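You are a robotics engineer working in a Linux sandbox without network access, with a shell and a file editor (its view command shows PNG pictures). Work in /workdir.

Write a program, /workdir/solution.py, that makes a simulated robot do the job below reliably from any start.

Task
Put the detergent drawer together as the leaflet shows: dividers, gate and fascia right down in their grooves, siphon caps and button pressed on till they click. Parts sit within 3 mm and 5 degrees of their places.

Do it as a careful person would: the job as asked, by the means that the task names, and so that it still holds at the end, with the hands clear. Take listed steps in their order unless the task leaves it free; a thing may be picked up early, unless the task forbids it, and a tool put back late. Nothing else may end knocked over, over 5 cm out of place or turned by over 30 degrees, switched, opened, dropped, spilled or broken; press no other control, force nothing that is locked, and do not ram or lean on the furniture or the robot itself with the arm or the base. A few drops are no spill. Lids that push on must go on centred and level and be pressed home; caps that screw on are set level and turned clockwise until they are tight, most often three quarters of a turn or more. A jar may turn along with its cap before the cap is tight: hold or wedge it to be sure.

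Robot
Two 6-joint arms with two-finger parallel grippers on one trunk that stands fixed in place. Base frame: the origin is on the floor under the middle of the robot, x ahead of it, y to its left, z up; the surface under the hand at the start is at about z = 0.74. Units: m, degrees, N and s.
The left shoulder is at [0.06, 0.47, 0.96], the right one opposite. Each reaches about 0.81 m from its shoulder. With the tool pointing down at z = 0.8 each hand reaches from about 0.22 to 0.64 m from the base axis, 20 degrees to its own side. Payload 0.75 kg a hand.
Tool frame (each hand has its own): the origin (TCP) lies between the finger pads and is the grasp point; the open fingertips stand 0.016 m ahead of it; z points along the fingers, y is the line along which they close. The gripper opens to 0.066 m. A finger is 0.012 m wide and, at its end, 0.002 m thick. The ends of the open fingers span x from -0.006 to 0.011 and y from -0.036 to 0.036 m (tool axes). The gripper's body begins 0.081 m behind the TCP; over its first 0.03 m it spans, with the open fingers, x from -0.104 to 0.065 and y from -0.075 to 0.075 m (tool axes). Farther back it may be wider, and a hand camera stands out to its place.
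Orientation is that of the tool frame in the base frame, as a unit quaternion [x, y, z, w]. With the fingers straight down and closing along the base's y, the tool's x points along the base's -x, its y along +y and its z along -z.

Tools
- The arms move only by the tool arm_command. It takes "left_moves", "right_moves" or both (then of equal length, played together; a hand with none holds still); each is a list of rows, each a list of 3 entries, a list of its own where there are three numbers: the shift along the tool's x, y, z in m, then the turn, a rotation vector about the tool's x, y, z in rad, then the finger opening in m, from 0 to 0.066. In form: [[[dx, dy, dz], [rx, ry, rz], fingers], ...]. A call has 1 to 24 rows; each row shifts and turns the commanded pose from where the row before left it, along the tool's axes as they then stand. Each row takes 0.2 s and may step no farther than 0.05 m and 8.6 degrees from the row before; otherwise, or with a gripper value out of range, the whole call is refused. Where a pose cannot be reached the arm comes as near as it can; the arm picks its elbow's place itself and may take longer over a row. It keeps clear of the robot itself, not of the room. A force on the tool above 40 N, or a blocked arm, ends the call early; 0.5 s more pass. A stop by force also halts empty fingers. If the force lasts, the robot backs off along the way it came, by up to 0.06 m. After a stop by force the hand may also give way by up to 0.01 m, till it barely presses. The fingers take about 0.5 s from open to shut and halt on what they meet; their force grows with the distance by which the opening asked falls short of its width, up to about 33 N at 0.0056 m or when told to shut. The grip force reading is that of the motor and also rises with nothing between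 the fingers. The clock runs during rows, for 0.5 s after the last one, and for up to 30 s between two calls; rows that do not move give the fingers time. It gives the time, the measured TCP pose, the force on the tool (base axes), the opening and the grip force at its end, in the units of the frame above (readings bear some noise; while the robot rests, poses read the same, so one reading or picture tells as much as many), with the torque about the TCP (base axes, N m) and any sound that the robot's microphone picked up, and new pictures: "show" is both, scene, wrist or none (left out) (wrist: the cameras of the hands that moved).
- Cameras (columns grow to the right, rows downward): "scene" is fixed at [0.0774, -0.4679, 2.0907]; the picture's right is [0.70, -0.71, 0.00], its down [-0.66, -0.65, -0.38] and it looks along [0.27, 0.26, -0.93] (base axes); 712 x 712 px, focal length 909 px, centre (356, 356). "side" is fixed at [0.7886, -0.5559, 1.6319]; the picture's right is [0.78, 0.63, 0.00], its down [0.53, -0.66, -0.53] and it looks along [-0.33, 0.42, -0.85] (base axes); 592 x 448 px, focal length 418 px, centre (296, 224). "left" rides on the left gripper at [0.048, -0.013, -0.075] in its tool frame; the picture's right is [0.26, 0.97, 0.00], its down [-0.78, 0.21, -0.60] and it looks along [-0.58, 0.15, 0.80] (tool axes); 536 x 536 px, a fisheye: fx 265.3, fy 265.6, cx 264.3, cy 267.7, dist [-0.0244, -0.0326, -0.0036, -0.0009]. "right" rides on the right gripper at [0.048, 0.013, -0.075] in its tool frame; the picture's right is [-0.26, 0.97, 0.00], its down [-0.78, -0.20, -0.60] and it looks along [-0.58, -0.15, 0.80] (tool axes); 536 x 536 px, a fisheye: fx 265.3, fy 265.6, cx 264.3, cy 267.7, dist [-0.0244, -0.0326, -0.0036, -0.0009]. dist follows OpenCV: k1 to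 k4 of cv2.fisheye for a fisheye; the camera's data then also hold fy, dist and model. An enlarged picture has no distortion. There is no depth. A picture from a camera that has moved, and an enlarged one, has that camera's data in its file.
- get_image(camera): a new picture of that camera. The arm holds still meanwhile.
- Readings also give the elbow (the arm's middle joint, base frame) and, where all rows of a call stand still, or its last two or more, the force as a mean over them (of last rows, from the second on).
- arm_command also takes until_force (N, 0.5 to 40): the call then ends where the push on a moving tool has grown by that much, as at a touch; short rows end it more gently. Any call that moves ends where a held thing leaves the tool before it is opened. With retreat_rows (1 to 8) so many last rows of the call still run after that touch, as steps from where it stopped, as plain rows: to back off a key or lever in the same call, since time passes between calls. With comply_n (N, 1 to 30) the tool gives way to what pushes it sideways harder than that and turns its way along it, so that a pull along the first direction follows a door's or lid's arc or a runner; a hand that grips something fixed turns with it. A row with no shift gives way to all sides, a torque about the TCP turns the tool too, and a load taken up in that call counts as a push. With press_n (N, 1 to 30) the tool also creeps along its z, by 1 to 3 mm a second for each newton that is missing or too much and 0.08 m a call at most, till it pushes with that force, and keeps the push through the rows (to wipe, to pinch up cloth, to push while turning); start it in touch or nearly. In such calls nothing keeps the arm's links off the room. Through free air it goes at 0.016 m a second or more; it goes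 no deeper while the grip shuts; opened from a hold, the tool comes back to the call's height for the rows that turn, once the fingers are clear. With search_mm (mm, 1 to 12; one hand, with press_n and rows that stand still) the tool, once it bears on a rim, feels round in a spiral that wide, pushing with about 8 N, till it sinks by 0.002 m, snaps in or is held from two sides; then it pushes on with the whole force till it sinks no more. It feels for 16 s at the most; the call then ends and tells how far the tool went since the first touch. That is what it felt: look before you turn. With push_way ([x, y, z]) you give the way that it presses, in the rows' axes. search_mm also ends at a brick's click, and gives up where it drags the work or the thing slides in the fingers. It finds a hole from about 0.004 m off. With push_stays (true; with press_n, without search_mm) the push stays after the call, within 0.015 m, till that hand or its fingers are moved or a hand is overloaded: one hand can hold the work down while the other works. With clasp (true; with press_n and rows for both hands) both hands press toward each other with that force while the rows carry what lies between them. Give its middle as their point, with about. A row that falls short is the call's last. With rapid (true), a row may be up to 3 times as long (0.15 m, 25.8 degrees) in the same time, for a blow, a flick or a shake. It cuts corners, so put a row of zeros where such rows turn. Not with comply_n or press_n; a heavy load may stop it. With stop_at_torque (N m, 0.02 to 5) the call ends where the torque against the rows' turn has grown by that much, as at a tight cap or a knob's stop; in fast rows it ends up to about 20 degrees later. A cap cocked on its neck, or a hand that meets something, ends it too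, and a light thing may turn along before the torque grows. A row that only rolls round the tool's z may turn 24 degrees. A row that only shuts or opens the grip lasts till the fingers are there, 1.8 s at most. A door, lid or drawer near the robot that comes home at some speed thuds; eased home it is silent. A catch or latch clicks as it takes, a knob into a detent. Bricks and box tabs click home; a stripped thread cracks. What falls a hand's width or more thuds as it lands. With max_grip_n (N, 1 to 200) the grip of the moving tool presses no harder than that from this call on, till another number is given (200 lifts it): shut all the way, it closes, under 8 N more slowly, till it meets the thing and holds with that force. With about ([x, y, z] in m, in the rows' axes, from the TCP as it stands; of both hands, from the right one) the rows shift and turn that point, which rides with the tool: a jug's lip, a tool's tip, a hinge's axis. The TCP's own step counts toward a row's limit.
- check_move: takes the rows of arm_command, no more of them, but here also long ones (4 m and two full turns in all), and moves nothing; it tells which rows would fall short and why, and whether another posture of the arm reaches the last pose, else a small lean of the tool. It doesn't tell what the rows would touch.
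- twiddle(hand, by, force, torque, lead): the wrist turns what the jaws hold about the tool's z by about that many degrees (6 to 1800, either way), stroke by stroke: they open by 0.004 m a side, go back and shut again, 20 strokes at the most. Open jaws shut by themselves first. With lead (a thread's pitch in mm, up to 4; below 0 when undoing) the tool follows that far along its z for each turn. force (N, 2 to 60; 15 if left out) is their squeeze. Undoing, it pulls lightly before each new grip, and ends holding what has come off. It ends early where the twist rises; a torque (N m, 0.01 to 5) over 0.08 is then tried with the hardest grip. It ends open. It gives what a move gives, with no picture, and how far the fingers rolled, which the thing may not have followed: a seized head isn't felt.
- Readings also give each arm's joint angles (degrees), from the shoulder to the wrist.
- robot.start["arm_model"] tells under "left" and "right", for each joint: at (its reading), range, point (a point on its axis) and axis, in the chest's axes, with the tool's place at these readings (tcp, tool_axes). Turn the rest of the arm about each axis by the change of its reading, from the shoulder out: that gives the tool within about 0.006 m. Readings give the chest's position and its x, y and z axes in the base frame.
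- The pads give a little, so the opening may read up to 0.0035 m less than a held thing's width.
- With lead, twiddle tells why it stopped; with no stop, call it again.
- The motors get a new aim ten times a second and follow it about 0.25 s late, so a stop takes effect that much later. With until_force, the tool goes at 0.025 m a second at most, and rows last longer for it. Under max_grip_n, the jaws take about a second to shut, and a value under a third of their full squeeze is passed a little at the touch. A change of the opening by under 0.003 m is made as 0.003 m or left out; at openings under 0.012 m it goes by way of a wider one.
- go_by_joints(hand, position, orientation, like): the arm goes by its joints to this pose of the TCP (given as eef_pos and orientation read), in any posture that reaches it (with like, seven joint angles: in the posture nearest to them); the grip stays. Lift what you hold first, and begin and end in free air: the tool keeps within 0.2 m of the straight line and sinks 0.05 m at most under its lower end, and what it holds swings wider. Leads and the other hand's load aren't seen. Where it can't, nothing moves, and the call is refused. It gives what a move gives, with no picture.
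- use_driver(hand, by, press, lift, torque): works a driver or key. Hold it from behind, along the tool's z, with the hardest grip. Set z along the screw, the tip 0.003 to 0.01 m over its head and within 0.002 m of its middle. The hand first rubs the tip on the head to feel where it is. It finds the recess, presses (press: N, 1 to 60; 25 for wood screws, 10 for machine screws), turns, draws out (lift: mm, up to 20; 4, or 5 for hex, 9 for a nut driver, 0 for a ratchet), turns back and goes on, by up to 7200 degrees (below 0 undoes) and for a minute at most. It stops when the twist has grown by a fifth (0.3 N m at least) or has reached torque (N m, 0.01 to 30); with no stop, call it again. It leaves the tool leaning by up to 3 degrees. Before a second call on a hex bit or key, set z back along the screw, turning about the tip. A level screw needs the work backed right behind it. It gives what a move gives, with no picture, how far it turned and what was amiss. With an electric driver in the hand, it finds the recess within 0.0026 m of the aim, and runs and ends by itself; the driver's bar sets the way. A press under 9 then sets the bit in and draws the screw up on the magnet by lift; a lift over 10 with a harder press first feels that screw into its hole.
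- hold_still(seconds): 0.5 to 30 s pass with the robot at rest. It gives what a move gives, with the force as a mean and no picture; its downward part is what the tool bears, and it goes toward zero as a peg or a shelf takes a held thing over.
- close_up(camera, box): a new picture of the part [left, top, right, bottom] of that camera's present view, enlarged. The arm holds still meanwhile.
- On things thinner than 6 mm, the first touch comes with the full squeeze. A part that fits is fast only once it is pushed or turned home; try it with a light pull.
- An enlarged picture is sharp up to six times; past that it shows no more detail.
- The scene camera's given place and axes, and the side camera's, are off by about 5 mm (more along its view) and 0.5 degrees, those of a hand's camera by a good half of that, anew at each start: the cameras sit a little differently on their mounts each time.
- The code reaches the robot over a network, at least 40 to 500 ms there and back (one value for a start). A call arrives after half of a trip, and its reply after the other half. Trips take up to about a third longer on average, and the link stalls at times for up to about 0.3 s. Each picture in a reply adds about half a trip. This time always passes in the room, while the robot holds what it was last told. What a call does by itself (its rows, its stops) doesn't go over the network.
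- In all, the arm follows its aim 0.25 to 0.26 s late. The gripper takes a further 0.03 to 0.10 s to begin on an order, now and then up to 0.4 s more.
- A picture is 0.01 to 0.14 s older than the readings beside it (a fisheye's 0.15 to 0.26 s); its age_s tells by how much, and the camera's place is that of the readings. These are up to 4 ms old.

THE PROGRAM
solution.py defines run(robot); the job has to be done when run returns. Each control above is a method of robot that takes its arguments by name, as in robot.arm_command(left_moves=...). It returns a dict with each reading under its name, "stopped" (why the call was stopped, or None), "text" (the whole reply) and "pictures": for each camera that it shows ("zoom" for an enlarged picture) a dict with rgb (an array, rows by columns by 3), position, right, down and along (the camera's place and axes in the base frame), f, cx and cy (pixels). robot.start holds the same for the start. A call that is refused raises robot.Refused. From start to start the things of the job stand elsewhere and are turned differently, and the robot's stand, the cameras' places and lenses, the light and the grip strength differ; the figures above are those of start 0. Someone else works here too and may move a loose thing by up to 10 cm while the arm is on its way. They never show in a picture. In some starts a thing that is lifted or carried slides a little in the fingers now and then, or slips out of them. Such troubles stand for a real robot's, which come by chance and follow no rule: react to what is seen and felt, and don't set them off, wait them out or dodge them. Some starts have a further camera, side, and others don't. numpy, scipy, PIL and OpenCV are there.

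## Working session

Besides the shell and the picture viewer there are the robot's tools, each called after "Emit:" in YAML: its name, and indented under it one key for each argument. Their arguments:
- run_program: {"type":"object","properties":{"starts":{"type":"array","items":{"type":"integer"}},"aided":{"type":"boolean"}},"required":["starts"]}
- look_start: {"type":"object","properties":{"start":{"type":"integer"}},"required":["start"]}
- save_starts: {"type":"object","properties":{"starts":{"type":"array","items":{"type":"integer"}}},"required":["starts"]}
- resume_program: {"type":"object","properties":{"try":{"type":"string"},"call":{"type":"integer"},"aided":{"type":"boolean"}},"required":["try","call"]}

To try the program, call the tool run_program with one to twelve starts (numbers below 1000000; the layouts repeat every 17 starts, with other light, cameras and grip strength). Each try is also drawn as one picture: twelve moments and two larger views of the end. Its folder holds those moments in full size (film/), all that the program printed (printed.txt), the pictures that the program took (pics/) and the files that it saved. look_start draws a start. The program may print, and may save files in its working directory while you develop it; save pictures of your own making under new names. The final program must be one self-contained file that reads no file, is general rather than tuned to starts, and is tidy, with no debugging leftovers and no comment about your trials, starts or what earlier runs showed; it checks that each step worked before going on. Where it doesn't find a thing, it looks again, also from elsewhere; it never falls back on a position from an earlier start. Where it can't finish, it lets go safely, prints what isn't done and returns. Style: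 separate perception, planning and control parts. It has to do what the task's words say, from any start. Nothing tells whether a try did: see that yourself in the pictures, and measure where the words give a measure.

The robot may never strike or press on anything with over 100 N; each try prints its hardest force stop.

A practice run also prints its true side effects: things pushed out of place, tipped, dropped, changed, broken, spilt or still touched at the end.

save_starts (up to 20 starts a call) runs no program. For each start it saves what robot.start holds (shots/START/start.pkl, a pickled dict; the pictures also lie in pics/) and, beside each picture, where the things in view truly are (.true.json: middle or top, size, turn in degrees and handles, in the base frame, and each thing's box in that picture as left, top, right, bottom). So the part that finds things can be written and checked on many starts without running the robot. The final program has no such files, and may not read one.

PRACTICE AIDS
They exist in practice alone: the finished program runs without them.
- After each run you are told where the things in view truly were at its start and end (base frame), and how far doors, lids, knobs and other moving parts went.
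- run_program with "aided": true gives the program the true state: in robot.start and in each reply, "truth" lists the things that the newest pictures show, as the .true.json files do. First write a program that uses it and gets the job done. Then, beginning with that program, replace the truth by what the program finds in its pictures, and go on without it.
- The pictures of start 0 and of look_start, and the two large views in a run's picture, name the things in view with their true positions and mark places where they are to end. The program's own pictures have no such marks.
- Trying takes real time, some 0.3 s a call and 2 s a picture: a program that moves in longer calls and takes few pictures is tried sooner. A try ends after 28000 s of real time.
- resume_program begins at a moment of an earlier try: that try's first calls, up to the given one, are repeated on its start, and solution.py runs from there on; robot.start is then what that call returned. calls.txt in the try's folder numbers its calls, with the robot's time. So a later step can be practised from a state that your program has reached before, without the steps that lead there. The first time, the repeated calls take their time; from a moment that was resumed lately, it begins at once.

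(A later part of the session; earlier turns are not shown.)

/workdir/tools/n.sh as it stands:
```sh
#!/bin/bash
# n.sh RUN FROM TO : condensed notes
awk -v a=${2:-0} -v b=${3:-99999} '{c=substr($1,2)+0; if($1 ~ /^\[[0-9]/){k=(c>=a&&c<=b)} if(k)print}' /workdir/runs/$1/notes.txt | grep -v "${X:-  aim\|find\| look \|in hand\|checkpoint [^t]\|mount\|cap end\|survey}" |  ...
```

```bash
cd /workdir; cat src/47_world.py src/27_gripper.py; cat exp/cmpfit.py
```

```text
# ======================================================================================
# Perception: keeping track of everything
# ======================================================================================

FIRM_GRIP = (1.0, 0.5, 0.8, 1.2, 2, 1.2)


class Trouble(Exception):
    """A step did not go as planned."""


def cube(middle, half):
    return middle + np.array(box(*[(-half, half)] * 3))


class World:
    """The things on the table, as the fixed cameras and the hands' cameras show them."""

    REGION = np.array(box((0.2, 0.72), (-0.62, 0.48), (TABLE + BOARD,)))

    def __init__(self, robot):
        self.camera = FixedCamera(robot, "scene")
        self.things, self.fixtures, self.edge = [], [], None

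    def named(self, name):
        return [thing for thing in self.things if thing.name == name]

    @property
    def drawer(self):
        return self.named("drawer")[0]

    @property
    def boards(self):
        return [thing for thing in self.things if thing.kind.tone == "wood"]

    def loose(self, name=None):
        """The parts, or those of one name, that are not yet in their seats."""
        return [thing for thing in self.things if not thing.seated and thing.name not in FURNITURE and name in (None, thing.name)]

    def obstacles(self, but=()):
        return [thing for thing in self.things if not thing.held and thing not in but] + self.fixtures

    def survey(self, parts, zoom=3):
        """Finds the furniture and these loose parts from above, with the arms out of the way."""
        view = self.camera.view(self.REGION, zoom)
        if self.edge is None:
            self._place_camera(view)
        chart = Chart(view)
        found = self._find_drawer(view, chart)
        find_all(FURNITURE[1:3], view, chart, found)
        found += [board for board in self.boards if board.name not in [thing.name for thing in found]]
        self.edge = chart.edge if self.edge is None else self.edge
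        cloth = chart.cloth()
        if cloth:
            chart.strike_out(cloth)
        found += [thing for thing in self.things if thing.held]
        self._find_loose(view, chart, found, list(FURNITURE[3:]) + parts)
        if not self.fixtures:
            self.fixtures = [self._side_wall()] + [cloth] * bool(cloth)
        note("survey", [(t.name, round(t.score, 2)) for t in found])  #DEV

    def _place_camera(self, view):
        """Corrects the fixed camera's pose by the drawer and the boards, which stand flat on the table."""
        chart = Chart(view)
        found = self._find_drawer(view, chart)
        find_all(FURNITURE[1:3], view, chart, found)
        for thing in found:
            thing.loosen(15, 0.02, 0.02, 3)
        fit([view], found, [view.frame] + [thing.frame for thing in found], reach=0.004)

    def _find_drawer(self, view, chart):
        """The drawer, and what is in it."""
        if not self.named("drawer"):
            found = []
            find_all(["drawer"], view, chart, found)
            if not found:
                raise Trouble("the drawer is not to be seen")
            return found
        drawer, parts = self.drawer, self.with_parts(self.drawer)[1:]
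        white = chart.maps["white"]
        chart.maps["white"] = np.maximum(white, chart.maps["blue"] * any(part.name == "cover" for part in parts))
        guesses = [shifted(T, Z * (TABLE - T[2, 3])) for T in chart.guesses(drawer.kind, [], 3)]
        guesses += [T @ pose(rotation=rot(Z, 180)) for T in guesses]
        chart.maps["white"] = white
        drawer.score = best_fit(view, drawer, [drawer.pose()] + guesses, [], 0.012, parts)
        if drawer.score < 0.25:
            raise Trouble("the drawer is not to be seen")
        chart.strike_out(drawer, tones=("white", "grey"))
        for part in parts:
            chart.strike_out(part, 3)
        return [drawer] + parts

    def search_from(self, arm, parts):
        """Looks for those of these parts that are missing with a hand's camera."""
        region = apply(arm.camera.frame.world(), box((-0.3, 0.3), (-0.3, 0.3), (0.3,)))
        view = self.look(arm, region)
        chart = Chart(view)
        for thing in self.things:
            if thing.kind.tone != "wood":
                chart.strike_out(thing)
        self._find_loose(view, chart, self.things, parts)

    def _find_loose(self, view, chart, known, names):
        """Makes the known things, and those of these names that the view shows beside them, all there is."""
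        missing = [name for name in KINDS for _ in range(names.count(name) - [t.name for t in known].count(name))]
        find_all(missing, view, chart, known)
        self.things = known
        for thing in known:
            if thing.frame.parent is None:
                thing.square_up()
                if thing.name == "cap" and thing.lies():
                    thing.loosen(1, 1, 0.5, 1)
                    tell_ends(view, thing, fit([view], [thing], [thing.frame], known, 0.001))

    def _side_wall(self):
        """The table ends at a wall on the right: the hands stay near the things on that side."""
        y = min(thing.corners()[:, 1].min() for thing in self.things) / MM - 140
        return Body(solids("other", box((-100, 1000), (y - 200, y), (0, 2000))), Frame(np.eye(4)))

    def look(self, arm, points, detail=None, sought=None, checked=None, doubted=False, aloft=False):
        """Fits the tool and the things in view to the hand's pictures of some points, and of a detail.

        A thing that is sought may have been moved, and if doubted may lie another way round;
        one that is checked may stand off its seat. Aloft, what the hand holds touches nothing else.
        """
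        views = [arm.camera.view(region, arm.width) for region in (points, detail) if region is not None]
        view = views[0]
        tool, doubt = arm.frame, arm.calibration.uncertainty()
        tool.expected, tool.information = tool.T.copy(), np.linalg.inv(doubt)
        seen = [thing for thing in self.things if thing.name != "leaflet"
                and view.contains(view.project(apply(thing.pose(), thing.kind.skin)), -20).sum() > 4]
        standing = [thing for thing in seen if not thing.held]
        movable = [thing for thing in seen if not thing.seated or thing is checked]
        for thing in self.things:
            thing.score = 0.0
        if not standing:
            return view
        distance = min(norm(thing.middle() - view.frame.world()[:3, 3]) for thing in standing)
        shift, turn = np.sqrt(np.diag(doubt).reshape(2, 3).max(1))
        reach = 3 * np.hypot(shift, turn * distance)
        if reach > 0.006:
            search(view, standing, [tool], seen, reach, np.degrees(2.5 * turn))
        if sought in standing:
            sought.loosen(15, 0.05, 0.1, 8) if sought.name in FURNITURE else sought.loosen(15, 3, 1, 8)
            search(view, [t for t in self.with_parts(sought) if t in seen], [sought.frame], seen, 0.02, 12)
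            if doubted and sought.name not in FURNITURE:
                sought.square_up()
                best_fit(view, sought, [sought.pose()] + rivals(sought, self.boards), seen, 0.003)
        for thing in standing:
            if thing.name == "drawer" or thing.name == "long divider" and thing is sought:
                self._try_lengthwise(view, thing, seen)
        if checked in seen:
            self._try_heights(view, checked, seen)
        if sought and arm.holds in seen:
            self._find_in_hand(views[-1], arm.holds, seen)
            if aloft:
                self._find_slide(views[-1], arm.holds, seen)
        for thing in movable:
            self._loosen(thing, tool, thing is sought or thing is checked)
        outcome = fit(views, seen, [tool] + [thing.frame for thing in movable], (), 0.003, 0.0008)
        for thing in seen:
            thing.score = outcome.score(thing)
        if max(thing.score for thing in standing) > 0.3:
            arm.calibration.learn(tool.T, outcome.covariance[:6, :6])
        show(views, outcome, arm, seen)  #DEV
        for thing in seen:
            if thing.name == "cap" and not thing.seated and (aloft or not thing.held):
                tell_ends(views[-1], thing, outcome)
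        return view

    def with_parts(self, thing):
        return [other for other in self.things if thing.frame in other.frame.chain()]

    def _try_lengthwise(self, view, thing, others):
        """A long thing's long edges fit wherever it is along its length: tries it at several places.

        The long divider, which only its ribs tell from its reverse, is also tried end for end.
        """
        bodies = [part for part in self.with_parts(thing) if part in others]
        T, tried = thing.frame.T, []
        span, turns, tilt = (15, (0,), 0.05) if thing.name == "drawer" else (30, (0, 180), 0.5)
        for turn, shift in itertools.product(turns, range(-span, span + 1, 3)):
            thing.frame.T = T @ pose(shift * MM * X, rot(Z, turn))
            thing.loosen(2, tilt, 0.1, 0.5)
            outcome = fit([view], bodies, [thing.frame], others, 0.002, 0.002)
            merit = sum(map(outcome.merit, bodies))
            if len(turns) > 1:
                merit += outcome.merit(thing, lambda edges: np.abs(edges.along[:, 0]) < 0.5)
            tried.append((merit - 0.1 * abs(shift), thing.frame.T) if shift or turn else (merit + 2, T))
        thing.frame.T = max(tried, key=lambda rival: rival[0])[1]
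        if (np.array(gap(T, thing.frame.T)) > (0.001, 90)).any(): note("lengthwise", thing.name, (difference(T, thing.frame.T) / MM_DEG)[[0, 5]], np.array([m for m, _ in tried]).round())  #DEV

    def _try_heights(self, view, thing, others):
        """A part may have stuck on its way down."""
        T, tried = thing.frame.T, []
        for height in (0, 5, 10, 16, 22, 30):
            thing.frame.T = shifted(T, height * MM * Z)
            self._loosen(thing, None, True)
            outcome = fit([view], [thing], [thing.frame], others, 0.002, 0.002)
            tried.append((outcome.merit(thing) - 3 - 0.1 * height, thing.frame.T) if height else (outcome.merit(thing), T))
        thing.frame.T = max(tried, key=lambda rival: rival[0])[1]
        if thing.frame.T is not T: note("heights", np.array([m for m, _ in tried]))  #DEV

    @staticmethod
    def _find_in_hand(view, thing, others):
        """A held thing may have slid or turned between the pads."""
        T, pads = thing.frame.T, thing.frame.parent.T @ pose(PADS)
        thing.loosen_about(pads, FIRM_GRIP)
        outcome = fit([view], [thing], [thing.frame], others, 0.002, 0.001)
        best = (outcome.merit(thing) + 2 + 0.05 * outcome.amount(thing), T)
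        thing.frame.T = thing.as_gripped
        thing.loosen_about(pads, FIRM_GRIP)
        merit = fit([view], [thing], [thing.frame], others, 0.002, 0.001).merit(thing)
        best = max(best, (merit, thing.frame.T), key=lambda rival: rival[0])
        thing.frame.T = T
        thing.loosen_about(pads, (3, 0.5, 2, 1.5, 6, 1.5))
        for angle, across, along in itertools.product((0, -4, 4, -9, 9), (0, -4, 4), (0, 4)):
            thing.frame.T = turned(shifted(T, np.array([across, 0, along]) * MM), rot(Y, angle), PADS)
            merit = fit([view], [thing], [thing.frame], others, 0.002, 0.001).merit(thing)
            slid = norm(apply(thing.frame.T @ inverse(T), PADS) - PADS) / MM
            best = max(best, (merit - 0.25 * slid ** 2, thing.frame.T), key=lambda rival: rival[0])
        thing.frame.T = best[1]
        note("  in hand", difference(T @ inverse(T) @ pose(PADS), best[1] @ inverse(T) @ pose(PADS)) / MM_DEG)  #DEV

    @staticmethod
    def _find_slide(view, thing, others):
        """A plate that has slid down looks like one that is off centre; but the pads keep it centred."""
        T, tool = thing.frame.T, thing.frame.parent.T
        square, down, tried = thing.between_pads(T), unit(-tool[2, :3] * (1, 0, 1)), []
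        for slide in (0, 4):
            thing.frame.T = shifted(square, slide * MM * down)
            thing.loosen_about(tool @ pose(PADS, np.c_[np.cross(Y, down), Y, down]), (1, 0.15, 4, 0.7, 2, 0.7))
            tried.append((fit([view], [thing], [thing.frame], others, 0.002, 0.0008).merit(thing) - slide / 4, thing.frame.T))
        slid = max(tried, key=lambda rival: rival[0])[1]
        thing.frame.T = slid if norm(apply(slid @ inverse(square), PADS) - PADS) > 0.002 else T
        if thing.frame.T is not T: note("slid in hand", (apply(slid @ inverse(square), PADS) - PADS) / MM)  #DEV

    @staticmethod
    def _loosen(thing, tool, unsure):
        if thing.held:
            thing.loosen_about(tool.T @ pose(PADS), FIRM_GRIP)
        elif thing.kind.tone == "wood":
            thing.loosen(0.5, 0.05, 0.1, 0.2)
        elif thing.name == "drawer":
            thing.loosen(5 if unsure else 2, 0.05, 0.1, 3 if unsure else 1)
        elif thing.seated:
            thing.loosen(*((2, 1, 4, 2) if thing.name == "cover" else (0.35, 1, 5, 0.7)))
        else:
            thing.loosen(5 if unsure else 1.5, 2, 0.7, 4 if unsure else 2)
# ======================================================================================
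# The gripper, and the ways it can hold things (millimetres)
# ======================================================================================

WIDEST = 0.066
FINGERTIP = np.array([2.8, 0, 16]) * MM
PADS = np.array([2.8, 0, 9]) * MM
DOWN = np.diag([-1.0, 1.0, -1.0])


def finger_corners(side, half_gap, grown=0.0):
    tip = box((-2.2 - grown, 7.9 + grown), (-grown, 1.65 + grown), (16 + grown,))
    root = box((-22.9 - grown, 20.2 + grown), (5.7 - grown, 27.5 + grown), (-44,))
    return [(x, side * (half_gap + y), z) for x, y, z in tip + root]


def finger_shapes(width):
    """What the fingers hide from the hand's camera."""
    half_gap = max(width / 2 / MM, 0.5) - 0.5
    roots = [box((-25, 27), (side * half_gap, side * (half_gap + 45)), (-65, -41)) for side in (-1, 1)]
    return solids("robot", *(finger_corners(side, half_gap, 0.7) for side in (-1, 1)), *roots)


def lattice(corners, counts):
    """Points on the skin of a warped box, whose corners come in the order that box() gives."""
    shares = np.stack(np.meshgrid(*(np.linspace(0, 1, n) for n in counts), indexing="ij"), -1).reshape(-1, 3)
    shares = shares[((shares == 0) | (shares == 1)).any(1)]
    weights = [np.where(corner, shares, 1 - shares).prod(1) for corner in itertools.product((0, 1), repeat=3)]
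    return np.transpose(weights) @ np.array(corners) * MM


FINGER_POINTS = np.vstack([lattice(finger_corners(side, 0), (19, 5, 2)) for side in (-1, 1)])
FINGER_SIDES = np.repeat([-1.0, 1.0], len(FINGER_POINTS) // 2)
HAND_POINTS = np.vstack([lattice(box((-30, 30), (-62, 62), (-70, -44)), (6, 11, 2)),
                         lattice(box((-35, 45), (-75, 75), (-95, -70)), (7, 13, 2)),
                         lattice(box((45, 66), (-28, 28), (-90, -62)), (3, 6, 3)),
                         lattice(box((-104, -35), (-24, 24), (-135, -88)), (7, 5, 4)),
                         lattice(box((-40, 40), (-40, 40), (-240, -95)), (4, 4, 7))])
HAND_CORNERS = np.array(box((-30, 30), (-62, 0, 62), (-44,)) + box((-35, 45), (-75, 75), (-70,))
                        + box((66, -104), (-26, 26), (-75, -135)) + box((-40, 40), (-40, 40), (-160, -240))
                        + box((3,), (-25, 25), (16, -14))) * MM


def tool_turns(closing, approach, tilts):
    for tilt, y in itertools.product(tilts, (closing, -closing)):
        z = rot(closing, tilt) @ approach
        yield np.c_[np.cross(y, z), y, z]


def pinches(point, closing, width, inset=8, tilts=np.arange(-45, 46, 7.5), room=13, penalty=0.0):
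    """Grips from above whose pads meet at a point, so far in from the fingertips, leaning about the closing line."""
    return [(pose(np.array(point) * MM - R @ (FINGERTIP - Z * inset * MM), R), width * MM, room * MM, penalty, True)
            for R in tool_turns(closing, -Z, tilts)]


def nips(point, closing, width, face, room=13, penalty=1.5, seats=True):
    """Shallow grips on a thing that lies with this face up: the fingertips go no deeper than the point."""
    grips = []
    for R in tool_turns(closing, -face, (0, -30, 30, -37.5, 37.5, -45, 45, -52.5, 52.5)):
        corner = FINGERTIP - 0.005 * X * np.sign(np.round(R[:, 0] @ face, 3))
        grips.append((pose(np.array(point) * MM - R @ corner, R), width * MM, room * MM, penalty, seats))
    return grips


def round_pinches(height, closing, width, inset):
    """Grips from any side on a small thing, and less liked ones for tight spots."""
    tilts = np.arange(-90, 91, 7.5)
    return (pinches((0, 0, height), closing, width, inset, tilts)
            + pinches((0, 0, height), closing, width, inset - 2, tilts, room=7, penalty=1.2))


END_FOR_END = pose((0, 0, 0.04), rot(Y, 180))
ALL_ROUND, BY_15, STEEP = np.arange(-180, 180, 7.5), np.arange(-45, 46, 15), np.arange(30, 61, 5)
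PINCHES = {
    "drawer": [pinches((x, 56.5 * s, 38), Y, 3, tilts=BY_15) for x in (-75, 14, 75) for s in (-1, 1)]
              + [pinches((113.5 * s, y, 38), X, 3, tilts=BY_15) for y in (-28, 28) for s in (-1, 1)],
    "long divider": [pinches((x, 0, 35), Y, 3, 9, penalty=0.5 * (x != 14)) for x in (14, -56, 58)]
                    + [nips((x, 1.9 * s, 32), X, 8.6, s * Y, seats=False) for x, s in GROOVES],
    "short divider": [pinches((0, 0, 35), Y, 3, 9), pinches((14, 0, 37), Y, 3, 9, STEEP, penalty=1.5),
                      nips((0, -1.3, 33), X, 53, Y, room=11)],
    "gate": [pinches((0, 0, 42), Y, 3, 9), pinches((4, 0, 45), Y, 3, 9, STEEP, penalty=1.5),
             nips((0, -1.3, 46), X, 22, Y), nips((0, -1.3, 31), X, 53, Y, 11, 2)],
    "cap": [round_pinches(29, Y, 16, 5), pinches((0, 0, 14), Y, 16, 3, (-90, 90), 7, 2),
            pinches((0, 0, 34), Y, 16, 3, np.arange(-90, 91, 15), 7, 2), nips((-5, 0, 20), Z, 40, X, 9, 3, False),
            [(END_FOR_END @ T, width, room, 3, False) for T, width, room, *_ in pinches((0, 0, 29), Y, 16, 5, BY_15)]],
    "cover": [pinches((0, 0, 16), Y, 5.6, 4.5), pinches((0, 0, 17), Y, 5.6, 3.5, penalty=0.3)],
    "button": [round_pinches(20, Y, 22, 4.5), round_pinches(20, X, 16, 4.5),
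               nips((2, 0, 19), Y, 22, X, 8, 2), nips((0, 2, 19), X, 16, Y, 8, 2),
               nips((-4, 0, 13.2), Z, 26.5, X, 9, 3, False), nips((0, -5, 13.2), Z, 26.5, Y, 9, 3, False),
               nips((-3, 0, 4.5), Y, 12, X, 9, 3, False), nips((0, -3, 4.5), X, 8, Y, 9, 3, False)],
    "fascia": [pinches((-6, 0, 62), X, 12, 7)]
              + [nips((-5, 58.5 * s, 22), Y, 33, -X, seats=False) for s in (-1, 1)]
              + [nips((1, 62.7 * s, 30), Y, 8.6, X, seats=False) for s in (-1, 1)],
}


class Grips:
    """Tool poses in a thing's frame, the widths they hold, how much wider the fingers come to them,
    how little they are liked, and whether the thing can be put into the drawer with them."""

    def __init__(self, *columns):
        self.columns = columns
        self.poses, self.widths, self.rooms, self.penalties, self.seats = columns

    def __getitem__(self, rows):
        return Grips(*(column[rows] for column in self.columns))

    def __len__(self):
        return len(self.widths)


def gather(grips):
    return Grips(*(np.array(column) for column in zip(*grips)))


GRIPS = {name: gather((twin @ T, *rest) for twin in KINDS[name].twins for family in families for T, *rest in family)
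         for name, families in PINCHES.items()}
"""refit stored looks with the present source: score, amount and pose change of one kind"""
import sys,re;sys.path.insert(0,'tools');sys.path.insert(0,'exp')
from cross import *
np.set_printoptions(precision=2,suppress=True,linewidth=200)
run,name=sys.argv[1:3];ns=[int(a) for a in sys.argv[3:]]
Dt={n:f for n,d,f in looks('runs/'+run,True)};ims=[]
for n,d,f in looks('runs/'+run):
    if n not in ns: continue
    tool,v,th,D=rebuild(d,Dt.get(n,f));t=sorted([t for t in th if t.name==name],key=lambda t:not t.held)[0];T=t.frame.T
    t.loosen_about(tool.T@pose(PADS),FIRM_GRIP) if t.held else t.loosen(1.5,2,.7,2)
    o=fit([v],[t],[t.frame],th,.003,.0008);print(n,round(o.score(t),2),round(o.amount(t)),difference(T,t.frame.T)/MM_DEG)
    im=np.clip(draw(v,o.groups,2),0,255).astype(np.uint8);c=(v.project(t.middle()[None])[0]*2).astype(int);r=int(min(1.5*t.kind.radius,.05)*v.f*2/norm(t.middle()-v.frame.world()[:3,3]))
    c=np.clip(c,0,im.shape[1::-1]);im=cv2.copyMakeBorder(im,r,r,r,r,0)[c[1]:c[1]+2*r,c[0]:c[0]+2*r];cv2.imwrite('view/t%d.png'%n,cv2.resize(im,(460,460),interpolation=cv2.INTER_AREA));ims.append('view/t%d.png'%n)
mont(ims,5,'view/a.png',380)
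```

```bash
cd /workdir; cat src/25_shapes.py; tools/n.sh 037_start52 330 520 | cut -c1-170 | head -120
```

```text
# ======================================================================================
# The things of the job (millimetres, origin under the middle of each)
# ======================================================================================

TABLE = 0.74
BOARD = 9 * MM


def solids(tone, *pieces):
    return [Solid(corners, tone) for corners in pieces]


def groove(place, foot, top):
    """Two ribs with a flared mouth; place maps (across, out from the wall, z) to the thing."""
    levels = [(foot, 1.75), (top - 3, 1.75), (top, 3.1)]
    return [[place(side * across, out, z) for z, inner in levels for across in (inner, 4.3) for out in (0, 4)]
            for side in (-1, 1)]


def drawer_shape():
    pieces = [box((-115, 115), (-58, 58), (0, 4))]
    for s in (-1, 1):
        pieces += [box((-115, 115), (55 * s, 58 * s), (4, 48)), box((112 * s, 115 * s), (-55, 55), (4, 48)),
                   box((-115, -112), (58 * s, 63 * s), (0, 44)) + box((-114.2, -112.8), (58 * s, 61 * s), (48,)),
                   box((99 + 4.25 * s, 99 + 8 * s), (-38, -18), (4, 44)),
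                   box((94.75, 103.25), (-28 + 6.3 * s, -28 + 10 * s), (4, 44))]
        pieces += groove(lambda across, out, z: (s * (112 - out), across, z), 4, 48)
    for x, s in GROOVES:
        pieces += groove(lambda across, out, z: (x + across, s * (55 - out), z), 4, 48)
    for x in POSTS:
        pieces += [lathe([(4, 6), (4, 32.8), (2.8, 34)], x, 28), lathe([(7, 4), (7, 6)], x, 28)]
    return solids("white", *pieces)


def long_divider_shape():
    pieces = [box((-111.5, 111.5), (-1.5, 1.5), (0, 44))]
    for x, s in GROOVES:
        pieces += groove(lambda across, out, z: (x + across, s * (1.5 + out), z), 0, 44)
    return solids("white", *pieces)


def fascia_shape():
    """The slab with its finger recess lies at x < 0, the channels for the drawer at x > 0."""
    arc = np.linspace(0, np.pi / 2, 5)

    def rounded(ends, xs):
        return [(x, s * (69 + 6 * np.cos(a)), 35 + t * (29 + 6 * np.sin(a)))
                for x in xs for s in ends for t in (-1, 1) for a in arc]

    front = (-12, -4)
    pieces = [rounded((-1, 1), (-4, 0)), box(front, (-42, 42), (0, 14)), box(front, (-42, 42), (36, 70)),
              box((0, 2.8), (-50, 50), (48, 51))]
    for s in (-1, 1):
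        pieces += [rounded((s,), front) + box(front, (42 * s,), (0, 70)),
                   box((0, 7), (63.3 * s, 67 * s), (0, 47)), box((3.5, 7), (58.4 * s, 63.3 * s), (0, 47))]
    return solids("white", *pieces)


def cover_shape():
    skirts = [box((12 * s, 64 * s), (23.5 * t, 25 * t), (0, 6)) for s in (-1, 1) for t in (-1, 1)]
    return (solids("blue", box((-75, 75), (-29, 29), (6, 8.3)), box((-20, 20), (-2.8, 2.8), (8.3, 21)), *skirts)
            + solids("hole", *(lathe([(12, 8), (12, 8.35)], x) for x in (-55, 55))))


def button_shape():
    arc = np.linspace(0, np.pi / 2, 4)
    octant = [(6 + 2 * np.cos(a) * np.cos(b), 9 + 2 * np.sin(a) * np.cos(b), 5 + 2 * np.sin(b)) for a in arc for b in arc]
    head = [np.multiply(point, signs) + (0, 0, 19) for point in octant for signs in box(*[(-1, 1)] * 3)]
    stem = box((-4, 4), (-6, 6), (1.5, 12)) + box((-2.8, 2.8), (-4.8, 4.8), (0,))
    return solids("orange", head, stem, box((-4.8, 4.8), (-8, 8), (26, 26.5)))


def divider_board_shape():
    rails = [box((x + 1.9 * s, x + 7.9 * s), (y - 20, y + 20), (9, 20)) for x, y in RAILS for s in (-1, 1)]
    rails += [box(xs, (-30, 30), (9, 20)) for xs in ((-60, -51), (-82, -73))]
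    return solids("wood", box((-110, 110), (-120, 120), (0, 9))) + solids("peg", *rails)


def siphon_board_shape():
    holders = [box((x - 20, x + 20), (85 + 1.9 * s, 85 + 7.9 * s), (9, 20)) for x in (-75, 75) for s in (-1, 1)]
    holders += [lathe([(3.8, 9), (3.8, 19)], x, -70, 12) for x in (-70, 0)] + [box((55, 85), (-85, -55), (9, 22))]
    return solids("wood", box((-125, 125), (-120, 120), (0, 9))) + solids("peg", *holders)


GROOVES = ((-36, 1), (38, 1), (-10, -1))
POSTS = (1, 75)
RAILS = ((5, 50), (70, 50), (38, -60))
BLOCK = np.array([70, -70, 22]) * MM


class Kind:
    """A shape, the ways it can rest, and the turns about z that leave it the same."""

    def __init__(self, shape, rests=(), turns=1, stands=True):
        self.solids, self.tone, self.turns = shape, shape[0].tone, turns
        self.corners = np.concatenate([solid.corners for solid in shape])
        self.corners = self.corners[ConvexHull(self.corners).vertices]
        self.centre = (self.corners.min(0) + self.corners.max(0)) / 2
        self.radius = norm(self.corners - self.centre, axis=1).max()
        self.top = self.corners[self.corners[:, 2] > self.corners[:, 2].max() - 1e-4].mean(0)
        mixtures = np.random.default_rng(0).dirichlet(np.full(len(self.corners), 1.5 / len(self.corners)), 500)
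        self.skin = np.vstack([self.corners, mixtures @ self.corners])
        self.rests = [np.eye(3)] + [rot(axis, 90) for axis in rests]
        self.steady = self.rests[0 if stands else 1:]
        self.twins = np.array([pose(rotation=rot(Z, 360 * k / turns)) for k in range(turns)])

    def resting(self, R, x, y, floor):
        """The pose, turned by R, with the middle over (x, y) and the lowest corner on the floor."""
        middle = R @ self.centre
        return pose((x - middle[0], y - middle[1], floor - (self.corners @ R[2]).min()), R)


KINDS = {
    "leaflet": Kind(solids("white", box((-210, 210), (-96, -95), (0,)) + box((-210, 210), (52, 53), (265,)))),
    "drawer": Kind(drawer_shape()),
    "divider board": Kind(divider_board_shape()),
    "siphon board": Kind(siphon_board_shape()),
    "cover": Kind(cover_shape(), (), 2),
    "gate": Kind(solids("blue", box((-26.5, 26.5), (-1.5, 1.5), (0, 40)), box((-11, 11), (-1.5, 1.5), (40, 54))),
                 (X,), 2, stands=False),
    "cap": Kind(solids("green", lathe([(8, 0), (8, 38.5), (6.5, 40)]))
                + solids("hole", lathe([(4.5, -0.05), (4.5, 0.5)])), (Y,), 24),
    "button": Kind(button_shape(), (Y, X), 2, stands=False),
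    "fascia": Kind(fascia_shape(), (Y, -Y)),
    "long divider": Kind(long_divider_shape(), (X, -X)),
    "short divider": Kind(solids("grey", box((-26.5, 26.5), (-1.5, 1.5), (0, 44))), (X,), 2, stands=False),
}
FURNITURE = ("drawer", "siphon board", "divider board", "leaflet")


class Approach:
    """How a part comes at its guide (drawer's axes).

    A plate has hardly any play, so it comes tilted: its low corner enters with room to spare,
    and a slanting descent by depth takes that corner home before the other one enters. With a
    twist, the part's lower edge shears along the drawer's rim and squares the two up.
    """

    def __init__(self, depth, low=(0, 0), tilt=0.0, twist=0.0, aside=(0, 0), slant=(0, 0), play=(0.7, 0.7)):
        self.depth, self.play, self.tilt, self.twist = depth * MM, np.array(play) * MM, tilt, twist
        self.low, self.aside, self.way = np.r_[low, 0] * MM, np.r_[aside, 0] * MM, unit(np.r_[slant, -1.0])

    def start(self, T):
        """The part's pose as its low corner reaches the guide; T is that of a straight descent."""
        R = rot(Z, self.twist) @ rot(unit(np.cross(Z, self.low)), self.tilt)
        return shifted(turned(T, R, T[:3, 3] + self.low), self.aside)


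class Step:
    """One step of the leaflet: a part, its seat in the drawer, and the approaches to choose from.

    entry is how high over its seat the part meets its guide, release how high it may be let go.
    """

    def __init__(self, name, seat, yaw, entry, release, approaches, clicks=False):
        self.name, self.seat, self.clicks = name, flat_pose(*np.array(seat) * MM, yaw), clicks
        self.entry, self.release, self.rests_at, self.approaches = entry * MM, release * MM, 0.002 * clicks, approaches
        self.thing, self.goal, self.failures, self.done = None, None, 0, False


def leaflet_steps():
    def across(name, x, side):
        return Step(name, (x, 28.25 * side, 4), 90, 44, 30, [
            Approach(7.5, (0, 26.5 * end), 5, 0, (0, -2.5 * end), (0, 0.8 * end), (0.6, 1.1)) for end in (-1, 1)])

    return [Step("long divider", (0, 0, 4), 0, 44, 30, [
                Approach(9.5, (111.5, 0), 1.6, aside=(-2.3, 0), slant=(0.65, 0), play=(1.2, 0.75))]),
            across("short divider", -36, 1), across("short divider", 38, 1), across("gate", -10, -1),
            Step("cap", (1, 28, 6), 0, 28, 19, [Approach(6)], clicks=True),
            Step("cap", (75, 28, 6), 0, 28, 19, [Approach(6)], clicks=True),
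            Step("cover", (38, 28.25, 42), 0, 6, 2, [Approach(4, (60, 0), play=(1.0, 1.1))]),
            Step("button", (99, -28, 32), 0, 12, 5, [Approach(5)], clicks=True),
            Step("fascia", (-115.25, 0, 0), 0, 48, 30, [
                Approach(13, (0, 63 * end), 4, 0.5 * end, (-1.9, 2.3 * end), (0.5, -0.52 * end), (0.5, 0.8))
                for end in (-1, 1)])]
[336 704s] floor 1.911
[338 708s] gripped [ 0.29 -0.48 2.7 ] 0.015
[345 720s] rel [ 1.12 1.01 32.32 1.12 1.01 32.32] 1.6
[348 725s] rel [0.19 0.08 9.25 0.19 0.08 9.25] 0.3
[352 732s] rel [-0.31 0.38 2.95 -0.31 0.38 2.95] 0.5
[355 736s] rel [-1.01 0.43 -7.35 -1.01 0.43 -7.35] 1.4
[355 736s] down 0.005
[358 741s] rel [ -1.5 0.69 -22.89 -1.5 0.69 -22.89] 2.1
[361 747s] off seat cap 0.58 [-0.21 0.05 1.41] 1.459
[364 754s] off seat cap 0.48 [-0.04 -0.09 1.42] 1.436
[369 767s] SOUND ['heard: snap']
[369 767s] pressed 9 6.0 [ 3.13 2.41 -5.66] [-0.17 -0.35 9.21]
[373 773s] off seat cap 0.5 [ 0.03 -0. 0.68] 0.685
[373 773s] next cover -2.0 -2.0 best -2.0
[378 791s] take cover right -1.99 lean 30.0 [-8.17 0. 24.56] 0.005 0.013
[383 801s] lengthwise drawer -5.933 [ 9. 11. -9. 12. -9. -6. -10. -8. -10. -8. -11.]
[385 805s] gripped [-0.46 -1.68 -0.47] 0.004
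[390 814s] rel [-4.94 -0.01 30.34 -4.94 -0.31 29.99] 4.9
[392 818s] rel [-0.84 0.26 8.77 -0.84 0.47 8.1 ] 0.8
[394 822s] rel [ 0.58 -0.89 3.74 0.58 -1.04 3.26] 0.9
[396 825s] rel [ 1. -1.15 -4.66 1. -0.7 -5.47] 1.0
[396 825s] down 0.000
[398 828s] rel [ 0.52 0.33 -5.45 0.52 0.48 -5.89] 0.5
[401 834s] off seat cover 0.76 [0.76 0.23 0.33] 0.375
[401 834s] next button None -inf best -inf
[404 848s] take button right -4.48 lean 11.0 [ 0. 11.5 17.2] 0.016 0.013
[414 875s] gripped [ 2. -0.02 0.61] 0.015
[417 878s] set down at [ 0.49 -0.29 0.76] [0. 1. 0.]
[426 898s] next button -5.1 -5.1 best -3.7
[430 915s] take button right -4.86 lean 40.0 [ 0. 7.42 29.22] 0.016 0.013
[434 924s] TROUBLE the button is not where it was
[434 924s] checkpoint trouble
[446 938s] next button -5.7 -5.7 best -5.1
[450 964s] TROUBLE the button is not where it was
[450 964s] checkpoint trouble
[467 979s] next button -7.2 -7.2 best -6.4
[471 1010s] take button right -7.24 lean 39.0 [ 0. 7.42 29.22] 0.016 0.013
[474 1017s] TROUBLE the button is not where it was
[474 1017s] checkpoint trouble
[491 1032s] next button -7.6 -7.6 best -6.4
[494 1060s] take button right -7.66 lean 32.0 [ 0. 11.36 23.33] 0.016 0.013
[501 1078s] gripped [ 0.09 0.66 -0.89] 0.014
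[508 1091s] rel [-11.14 3.38 35.02 -11.14 3.38 35.02] 15.9
[511 1096s] rel [-0.87 1.22 7.59 -0.87 1.22 7.59] 1.7
[515 1103s] rel [-0.08 0.36 2.7 -0.08 0.36 2.7 ] 0.5
[518 1107s] rel [-0.22 0.36 -0.65 -0.22 0.36 -0.65] 0.5
```

```bash
cd /workdir; grep -n "look 1[34][0-9] \|look 15[0-9]" runs/037_start52/notes.txt | cut -c1-200; rm -f view/a.png; python3 exp/cmpfit.py 037_start52 button 136 137 138 139 140 141 142 143 144 145
```

```text
429:[408 859s] look 130 [ 1.12  0.67  0.67 -0.29  0.12  0.21] sipho:0.67 butto:0.56
431:[410 865s] look 131 [ 0.83  0.4   0.1  -0.18  0.05  0.08] sipho:0.67 butto:0.48
437:[417 878s] look 132 [-0.08  1.29 -2.56 -0.03  0.38 -0.13] sipho:0.68 butto:0.39
440:[420 885s] look 133 [ 0.5  -0.57  1.23 -0.04 -0.17 -0.61] drawe:0.36 sipho:0.70 butto:0.45
443:[426 898s] look 134 [ 0.52 -0.14  0.12  0.06 -0.05  0.21] drawe:0.52 sipho:0.74 divid:0.67 cover:0.68 gate:0.63 butto:0.35 long :0.45 fasci:0.51
445:[430 915s] look 135 [-0.   -0.13  0.13 -0.23 -0.32 -0.1 ] drawe:0.50 sipho:0.83 butto:0.28
447:[434 924s] look 136 [-0.62  1.39 -0.02  0.58 -0.11 -0.06] sipho:0.89 butto:0.21
457:[450 964s] look 137 [-0.51  0.   -0.46 -0.06 -0.2   0.07] drawe:0.44 sipho:0.81 butto:0.28
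468:[471 1010s] look 138 [-0.27 -0.58 -0.22 -0.09 -0.25 -0.16] drawe:0.40 cover:0.79 sipho:0.83 butto:0.31
470:[474 1017s] look 139 [-0.76  1.33 -0.39  0.57  0.17  0.03] sipho:0.88 butto:0.25
481:[494 1060s] look 140 [ 1.41  0.04  0.11  0.04 -0.09 -0.  ] drawe:0.41 cover:0.54 gate:0.42 long :0.13 sipho:0.79 divid:0.68 butto:0.47 fasci:0.42
483:[497 1068s] look 141 [ 0.14  0.34  0.19  0.14 -0.02 -0.04] drawe:0.58 cover:0.59 gate:0.51 sipho:0.80 butto:0.55
485:[499 1073s] look 142 [ 0.47  0.23  0.3  -0.01 -0.   -0.01] drawe:0.60 cover:0.61 gate:0.48 sipho:0.80 butto:0.46
489:[504 1081s] look 143 [-0.05  0.15 -0.06  0.18  0.02 -0.01] sipho:0.80 butto:0.60
492:[508 1091s] look 144 [ 2.03 -3.6   2.41 -0.11 -0.56 -0.18] drawe:0.54 cover:0.71 sipho:0.00 divid:0.11 butto:0.44
495:[511 1096s] look 145 [-1.68  3.57 -1.22  0.06  0.37  0.06] drawe:0.71 cover:0.74 gate:0.39 long :0.56 sipho:0.68 divid:0.82 butto:0.35 fasci:0.54
499:[515 1103s] look 146 [-0.34  1.23  0.45  0.27  0.13  0.03] drawe:0.71 cover:0.73 gate:0.62 long :0.50 sipho:0.63 divid:0.77 butto:0.24
502:[518 1107s] look 147 [-0.06  0.22  0.16  0.04  0.05  0.02] drawe:0.69 cover:0.75 gate:0.61 long :0.59 sipho:0.60 divid:0.79 butto:0.44 fasci:0.50
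504:[521 1111s] look 148 [-0.03  0.44 -0.68 -0.02 -0.04 -0.02] drawe:0.55 cover:0.49 gate:0.52 long :0.28 sipho:0.63 divid:0.79 butto:0.31 fasci:0.50
507:[525 1117s] look 149 [-0.31 -0.25 -0.41 -0.27  0.12  0.07] drawe:0.71 cover:0.77 long :0.40 sipho:0.72 butto:0.38
510:[528 1122s] look 150 [ 0.19  0.34  0.32  0.1  -0.01 -0.17] drawe:0.72 cover:0.79 gate:0.52 long :0.54 sipho:0.62 divid:0.82 butto:0.28
514:[532 1129s] look 151 [-0.04  0.24  0.52  0.14 -0.08  0.04] drawe:0.71 cover:0.79 gate:0.66 long :0.51 sipho:0.64 divid:0.78 butto:0.60
517:[535 1133s] look 152 [ 0.15  0.3   0.01 -0.01  0.04 -0.03] drawe:0.71 cover:0.79 gate:0.66 long :0.59 sipho:0.64 divid:0.79 butto:0.16
519:[538 1136s] look 153 [-0.17 -0.14 -0.06  0.1   0.05  0.01] drawe:0.73 cover:0.78 gate:0.63 long :0.61 sipho:0.61 divid:0.80 butto:0.28 fasci:0.55
522:[542 1143s] look 154 [-0.04  0.81  0.39 -0.    0.08 -0.11] drawe:0.71 cover:0.77 long :0.30 sipho:0.60 divid:0.72 butto:0.27
525:[545 1148s] look 155 [-0.01 -0.38 -0.05 -0.1   0.04  0.04] drawe:0.69 cover:0.79 gate:0.60 long :0.53 sipho:0.63 divid:0.80 butto:0.61
528:[548 1152s] look 156 [-0.1  -0.24 -0.2   0.01 -0.12 -0.02] drawe:0.75 cover:0.77 gate:0.63 long :0.52 sipho:0.65 divid:0.79 butto:0.55 fasci:0.55
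531:[551 1156s] look 157 [-0.12 -0.21 -0.15 -0.09 -0.02  0.06] drawe:0.71 cover:0.77 gate:0.62 long :0.59 sipho:0.78 divid:0.80 butto:0.56 fasci:0.46
533:[554 1160s] look 158 [ 0.21 -0.04  0.23  0.08  0.01  0.04] drawe:0.71 cover:0.75 long :0.53 sipho:0.59 divid:0.78 butto:0.33 fasci:0.69
536:[558 1167s] look 159 [-0.59 -0.35 -0.36 -0.2  -0.01 -0.  ] drawe:0.78 cover:0.79 long :0.29 sipho:0.75 divid:0.67 butto:0.33
136 0.22 35 [-0.39 -0.24  0.11 -0.37  0.25 -1.89]
137 0.29 14 [-0.21 -0.02 -0.33  0.51  0.29 -0.43]
138 0.27 14 [-0.35  0.09 -0.59  1.01  0.03 -0.77]
139 0.32 36 [-0.5  -1.11 -0.32 -2.5   0.43 -1.95]
140 0.53 21 [ 0.39 -0.14 -0.09  0.22 -0.55  1.34]
141 0.54 22 [ 0.21 -0.12 -0.12  0.11  0.3   1.09]
142 0.59 22 [ 0.12 -0.05 -0.09  0.17  0.11  0.7 ]
143 0.59 62 [-0.06 -0.02  0.01 -0.1   0.15 -0.04]
144 0.42 49 [ 0.    0.07  0.07  0.07 -0.02 -0.08]
145 0.29 59 [ 0.01 -0.01 -0.   -0.02 -0.03  0.  ]
```

View /workdir/view/a.png

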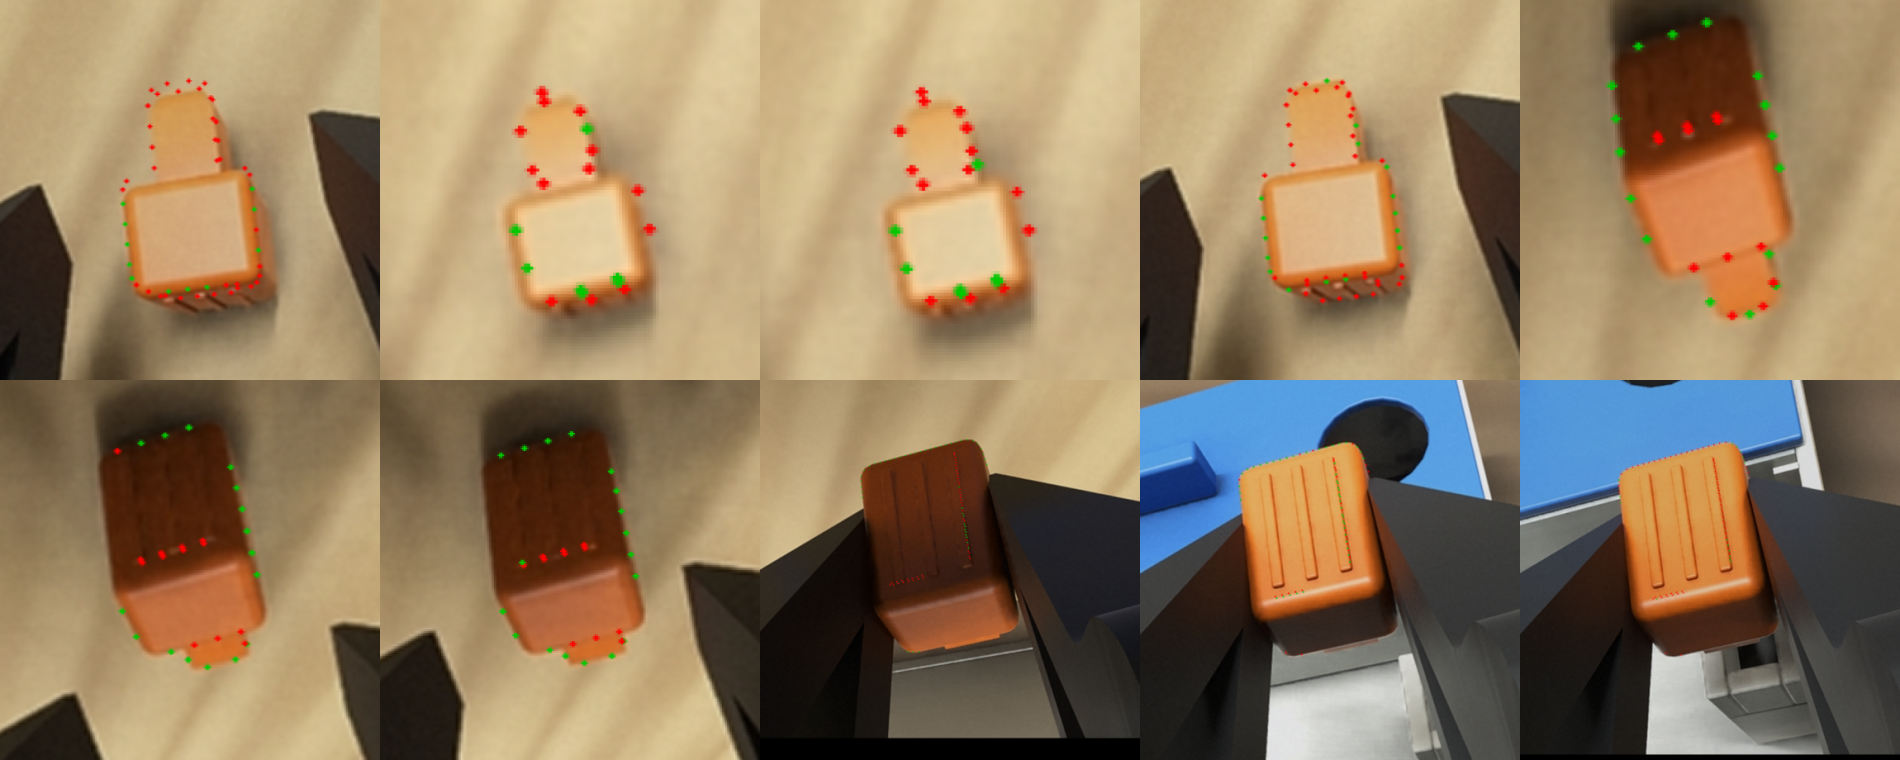

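```bash
cd /workdir; sed -n '/^class Solid/,$p' src/10_geometry.py; cat exp/cross.py | head -40
```

```text
class Solid:
    """A convex piece of a shape, given by its corners in millimetres."""

    def __init__(self, corners, tone):
        self.corners = np.asarray(corners, float) * MM
        self.tone = tone
        hull = ConvexHull(self.corners / MM)
        planes, face_of = [], []
        for equation in hull.equations:
            same = [i for i, p in enumerate(planes) if np.abs(p - equation).max() < 1e-5]
            face_of.append(same[0] if same else len(planes))
            if not same:
                planes.append(equation)
        self.normals = np.array(planes)[:, :3]
        self.offsets = -np.array(planes)[:, 3] * MM
        edges = {}
        for a, (simplex, neighbours) in enumerate(zip(hull.simplices, hull.neighbors)):
            for k, b in enumerate(neighbours):
                if face_of[a] < face_of[b]:
                    edges[tuple(sorted(np.delete(simplex, k)))] = (face_of[a], face_of[b])
        self.edges = np.array(list(edges))
        self.edge_faces = np.array(list(edges.values()))
        self.centre = (self.corners.min(0) + self.corners.max(0)) / 2
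        self.radius = norm(self.corners - self.centre, axis=1).max()

    def cast(self, origin, rays):
        """Distance along each ray to this solid (inf for a miss) and the face that is hit."""
        slopes = rays @ self.normals.T
        room = self.offsets - self.normals @ origin
        slopes[np.abs(slopes) < 1e-12] = 1e-12
        t = room / slopes
        entering = np.where(slopes < 0, t, -np.inf)
        face = entering.argmax(1)
        near = entering[np.arange(len(rays)), face]
        far = np.where(slopes > 0, t, np.inf).min(1)
        return np.where((near < far) & (near > 0), near, np.inf), face

    def distance(self, points):
        """A lower bound of the distance from each point, negative inside."""
        return (points @ self.normals.T - self.offsets).max(1)


def box(xs, ys, zs):
    return [(x, y, z) for x in xs for y in ys for z in zs]


def lathe(profile, x=0.0, y=0.0, sides=24):
    """Corners of a body of revolution about z from (radius, z) pairs."""
    angles = np.linspace(0, 2 * np.pi, sides, endpoint=False)
    return [(x + r * np.cos(a), y + r * np.sin(a), z) for r, z in profile for a in angles]
import sys,time;sys.path.insert(0,'tools')
from dev import *
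globals().update(load_src('47'))
def rebuild(d,f):
    tool=Frame(d['tool']);cam=Frame(inverse(d['tool'])@d['camera'],tool)
    v=View(pic(f),cam);v.blockers=[Body(finger_shapes(d['width']),tool)]
    th=[]
    for name,T,h,s in d['things']:
        t=Thing(name,T);t.grip,t.seated=(inverse(T)@d["tool"] if h else None),s;th.append(t)
    D=[t for t in th if t.name=='drawer']
    for t in th:
        if t.held: t.attach(tool,inverse(tool.T)@t.pose())
        elif t.seated and D: t.attach(D[0].frame,inverse(D[0].pose())@t.pose())
    return tool,v,th,D and D[0]
if __name__=='__main__':
  for run in sys.argv[1:]:
    for n,d,f in looks(run):
        if n%3: continue
        tool,v,th,D=rebuild(d,f)
        if not D or D.held: continue
        T=D.frame.T;out=[];t0=time.time()
        for dx in (0,-3,3,-6,6,-9,9,-12,12):
            D.frame.T=T@pose((dx*MM,0,0));D.loosen(2,.05,.1,.5)
            o=fit([v],[t for t in th if D.frame in t.frame.chain()],[D.frame],th,0.002,0.002)
            out.append((o.merit(D),difference(T,D.frame.T)[0]/MM,o.score(D),o.score(D,lambda e:np.abs(e.along[:,0])<.5),o._tally(D,lambda e:np.abs(e.along[:,0])<.5)[0]))
        out=np.array(out);b=out[:,0].argmax();riv=out[np.abs(out[:,1]-out[b,1])>1.5]
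        if out[0,4]>10: print(run[-7:],n,'here',out[0].round(2),'best',out[b].round(2) if abs(out[b,1]-out[0,1])>1 else '', 'rival',riv[riv[:,0].argmax()][[0,1,3]].round(2) if len(riv) else '',round(time.time()-t0,1))
```

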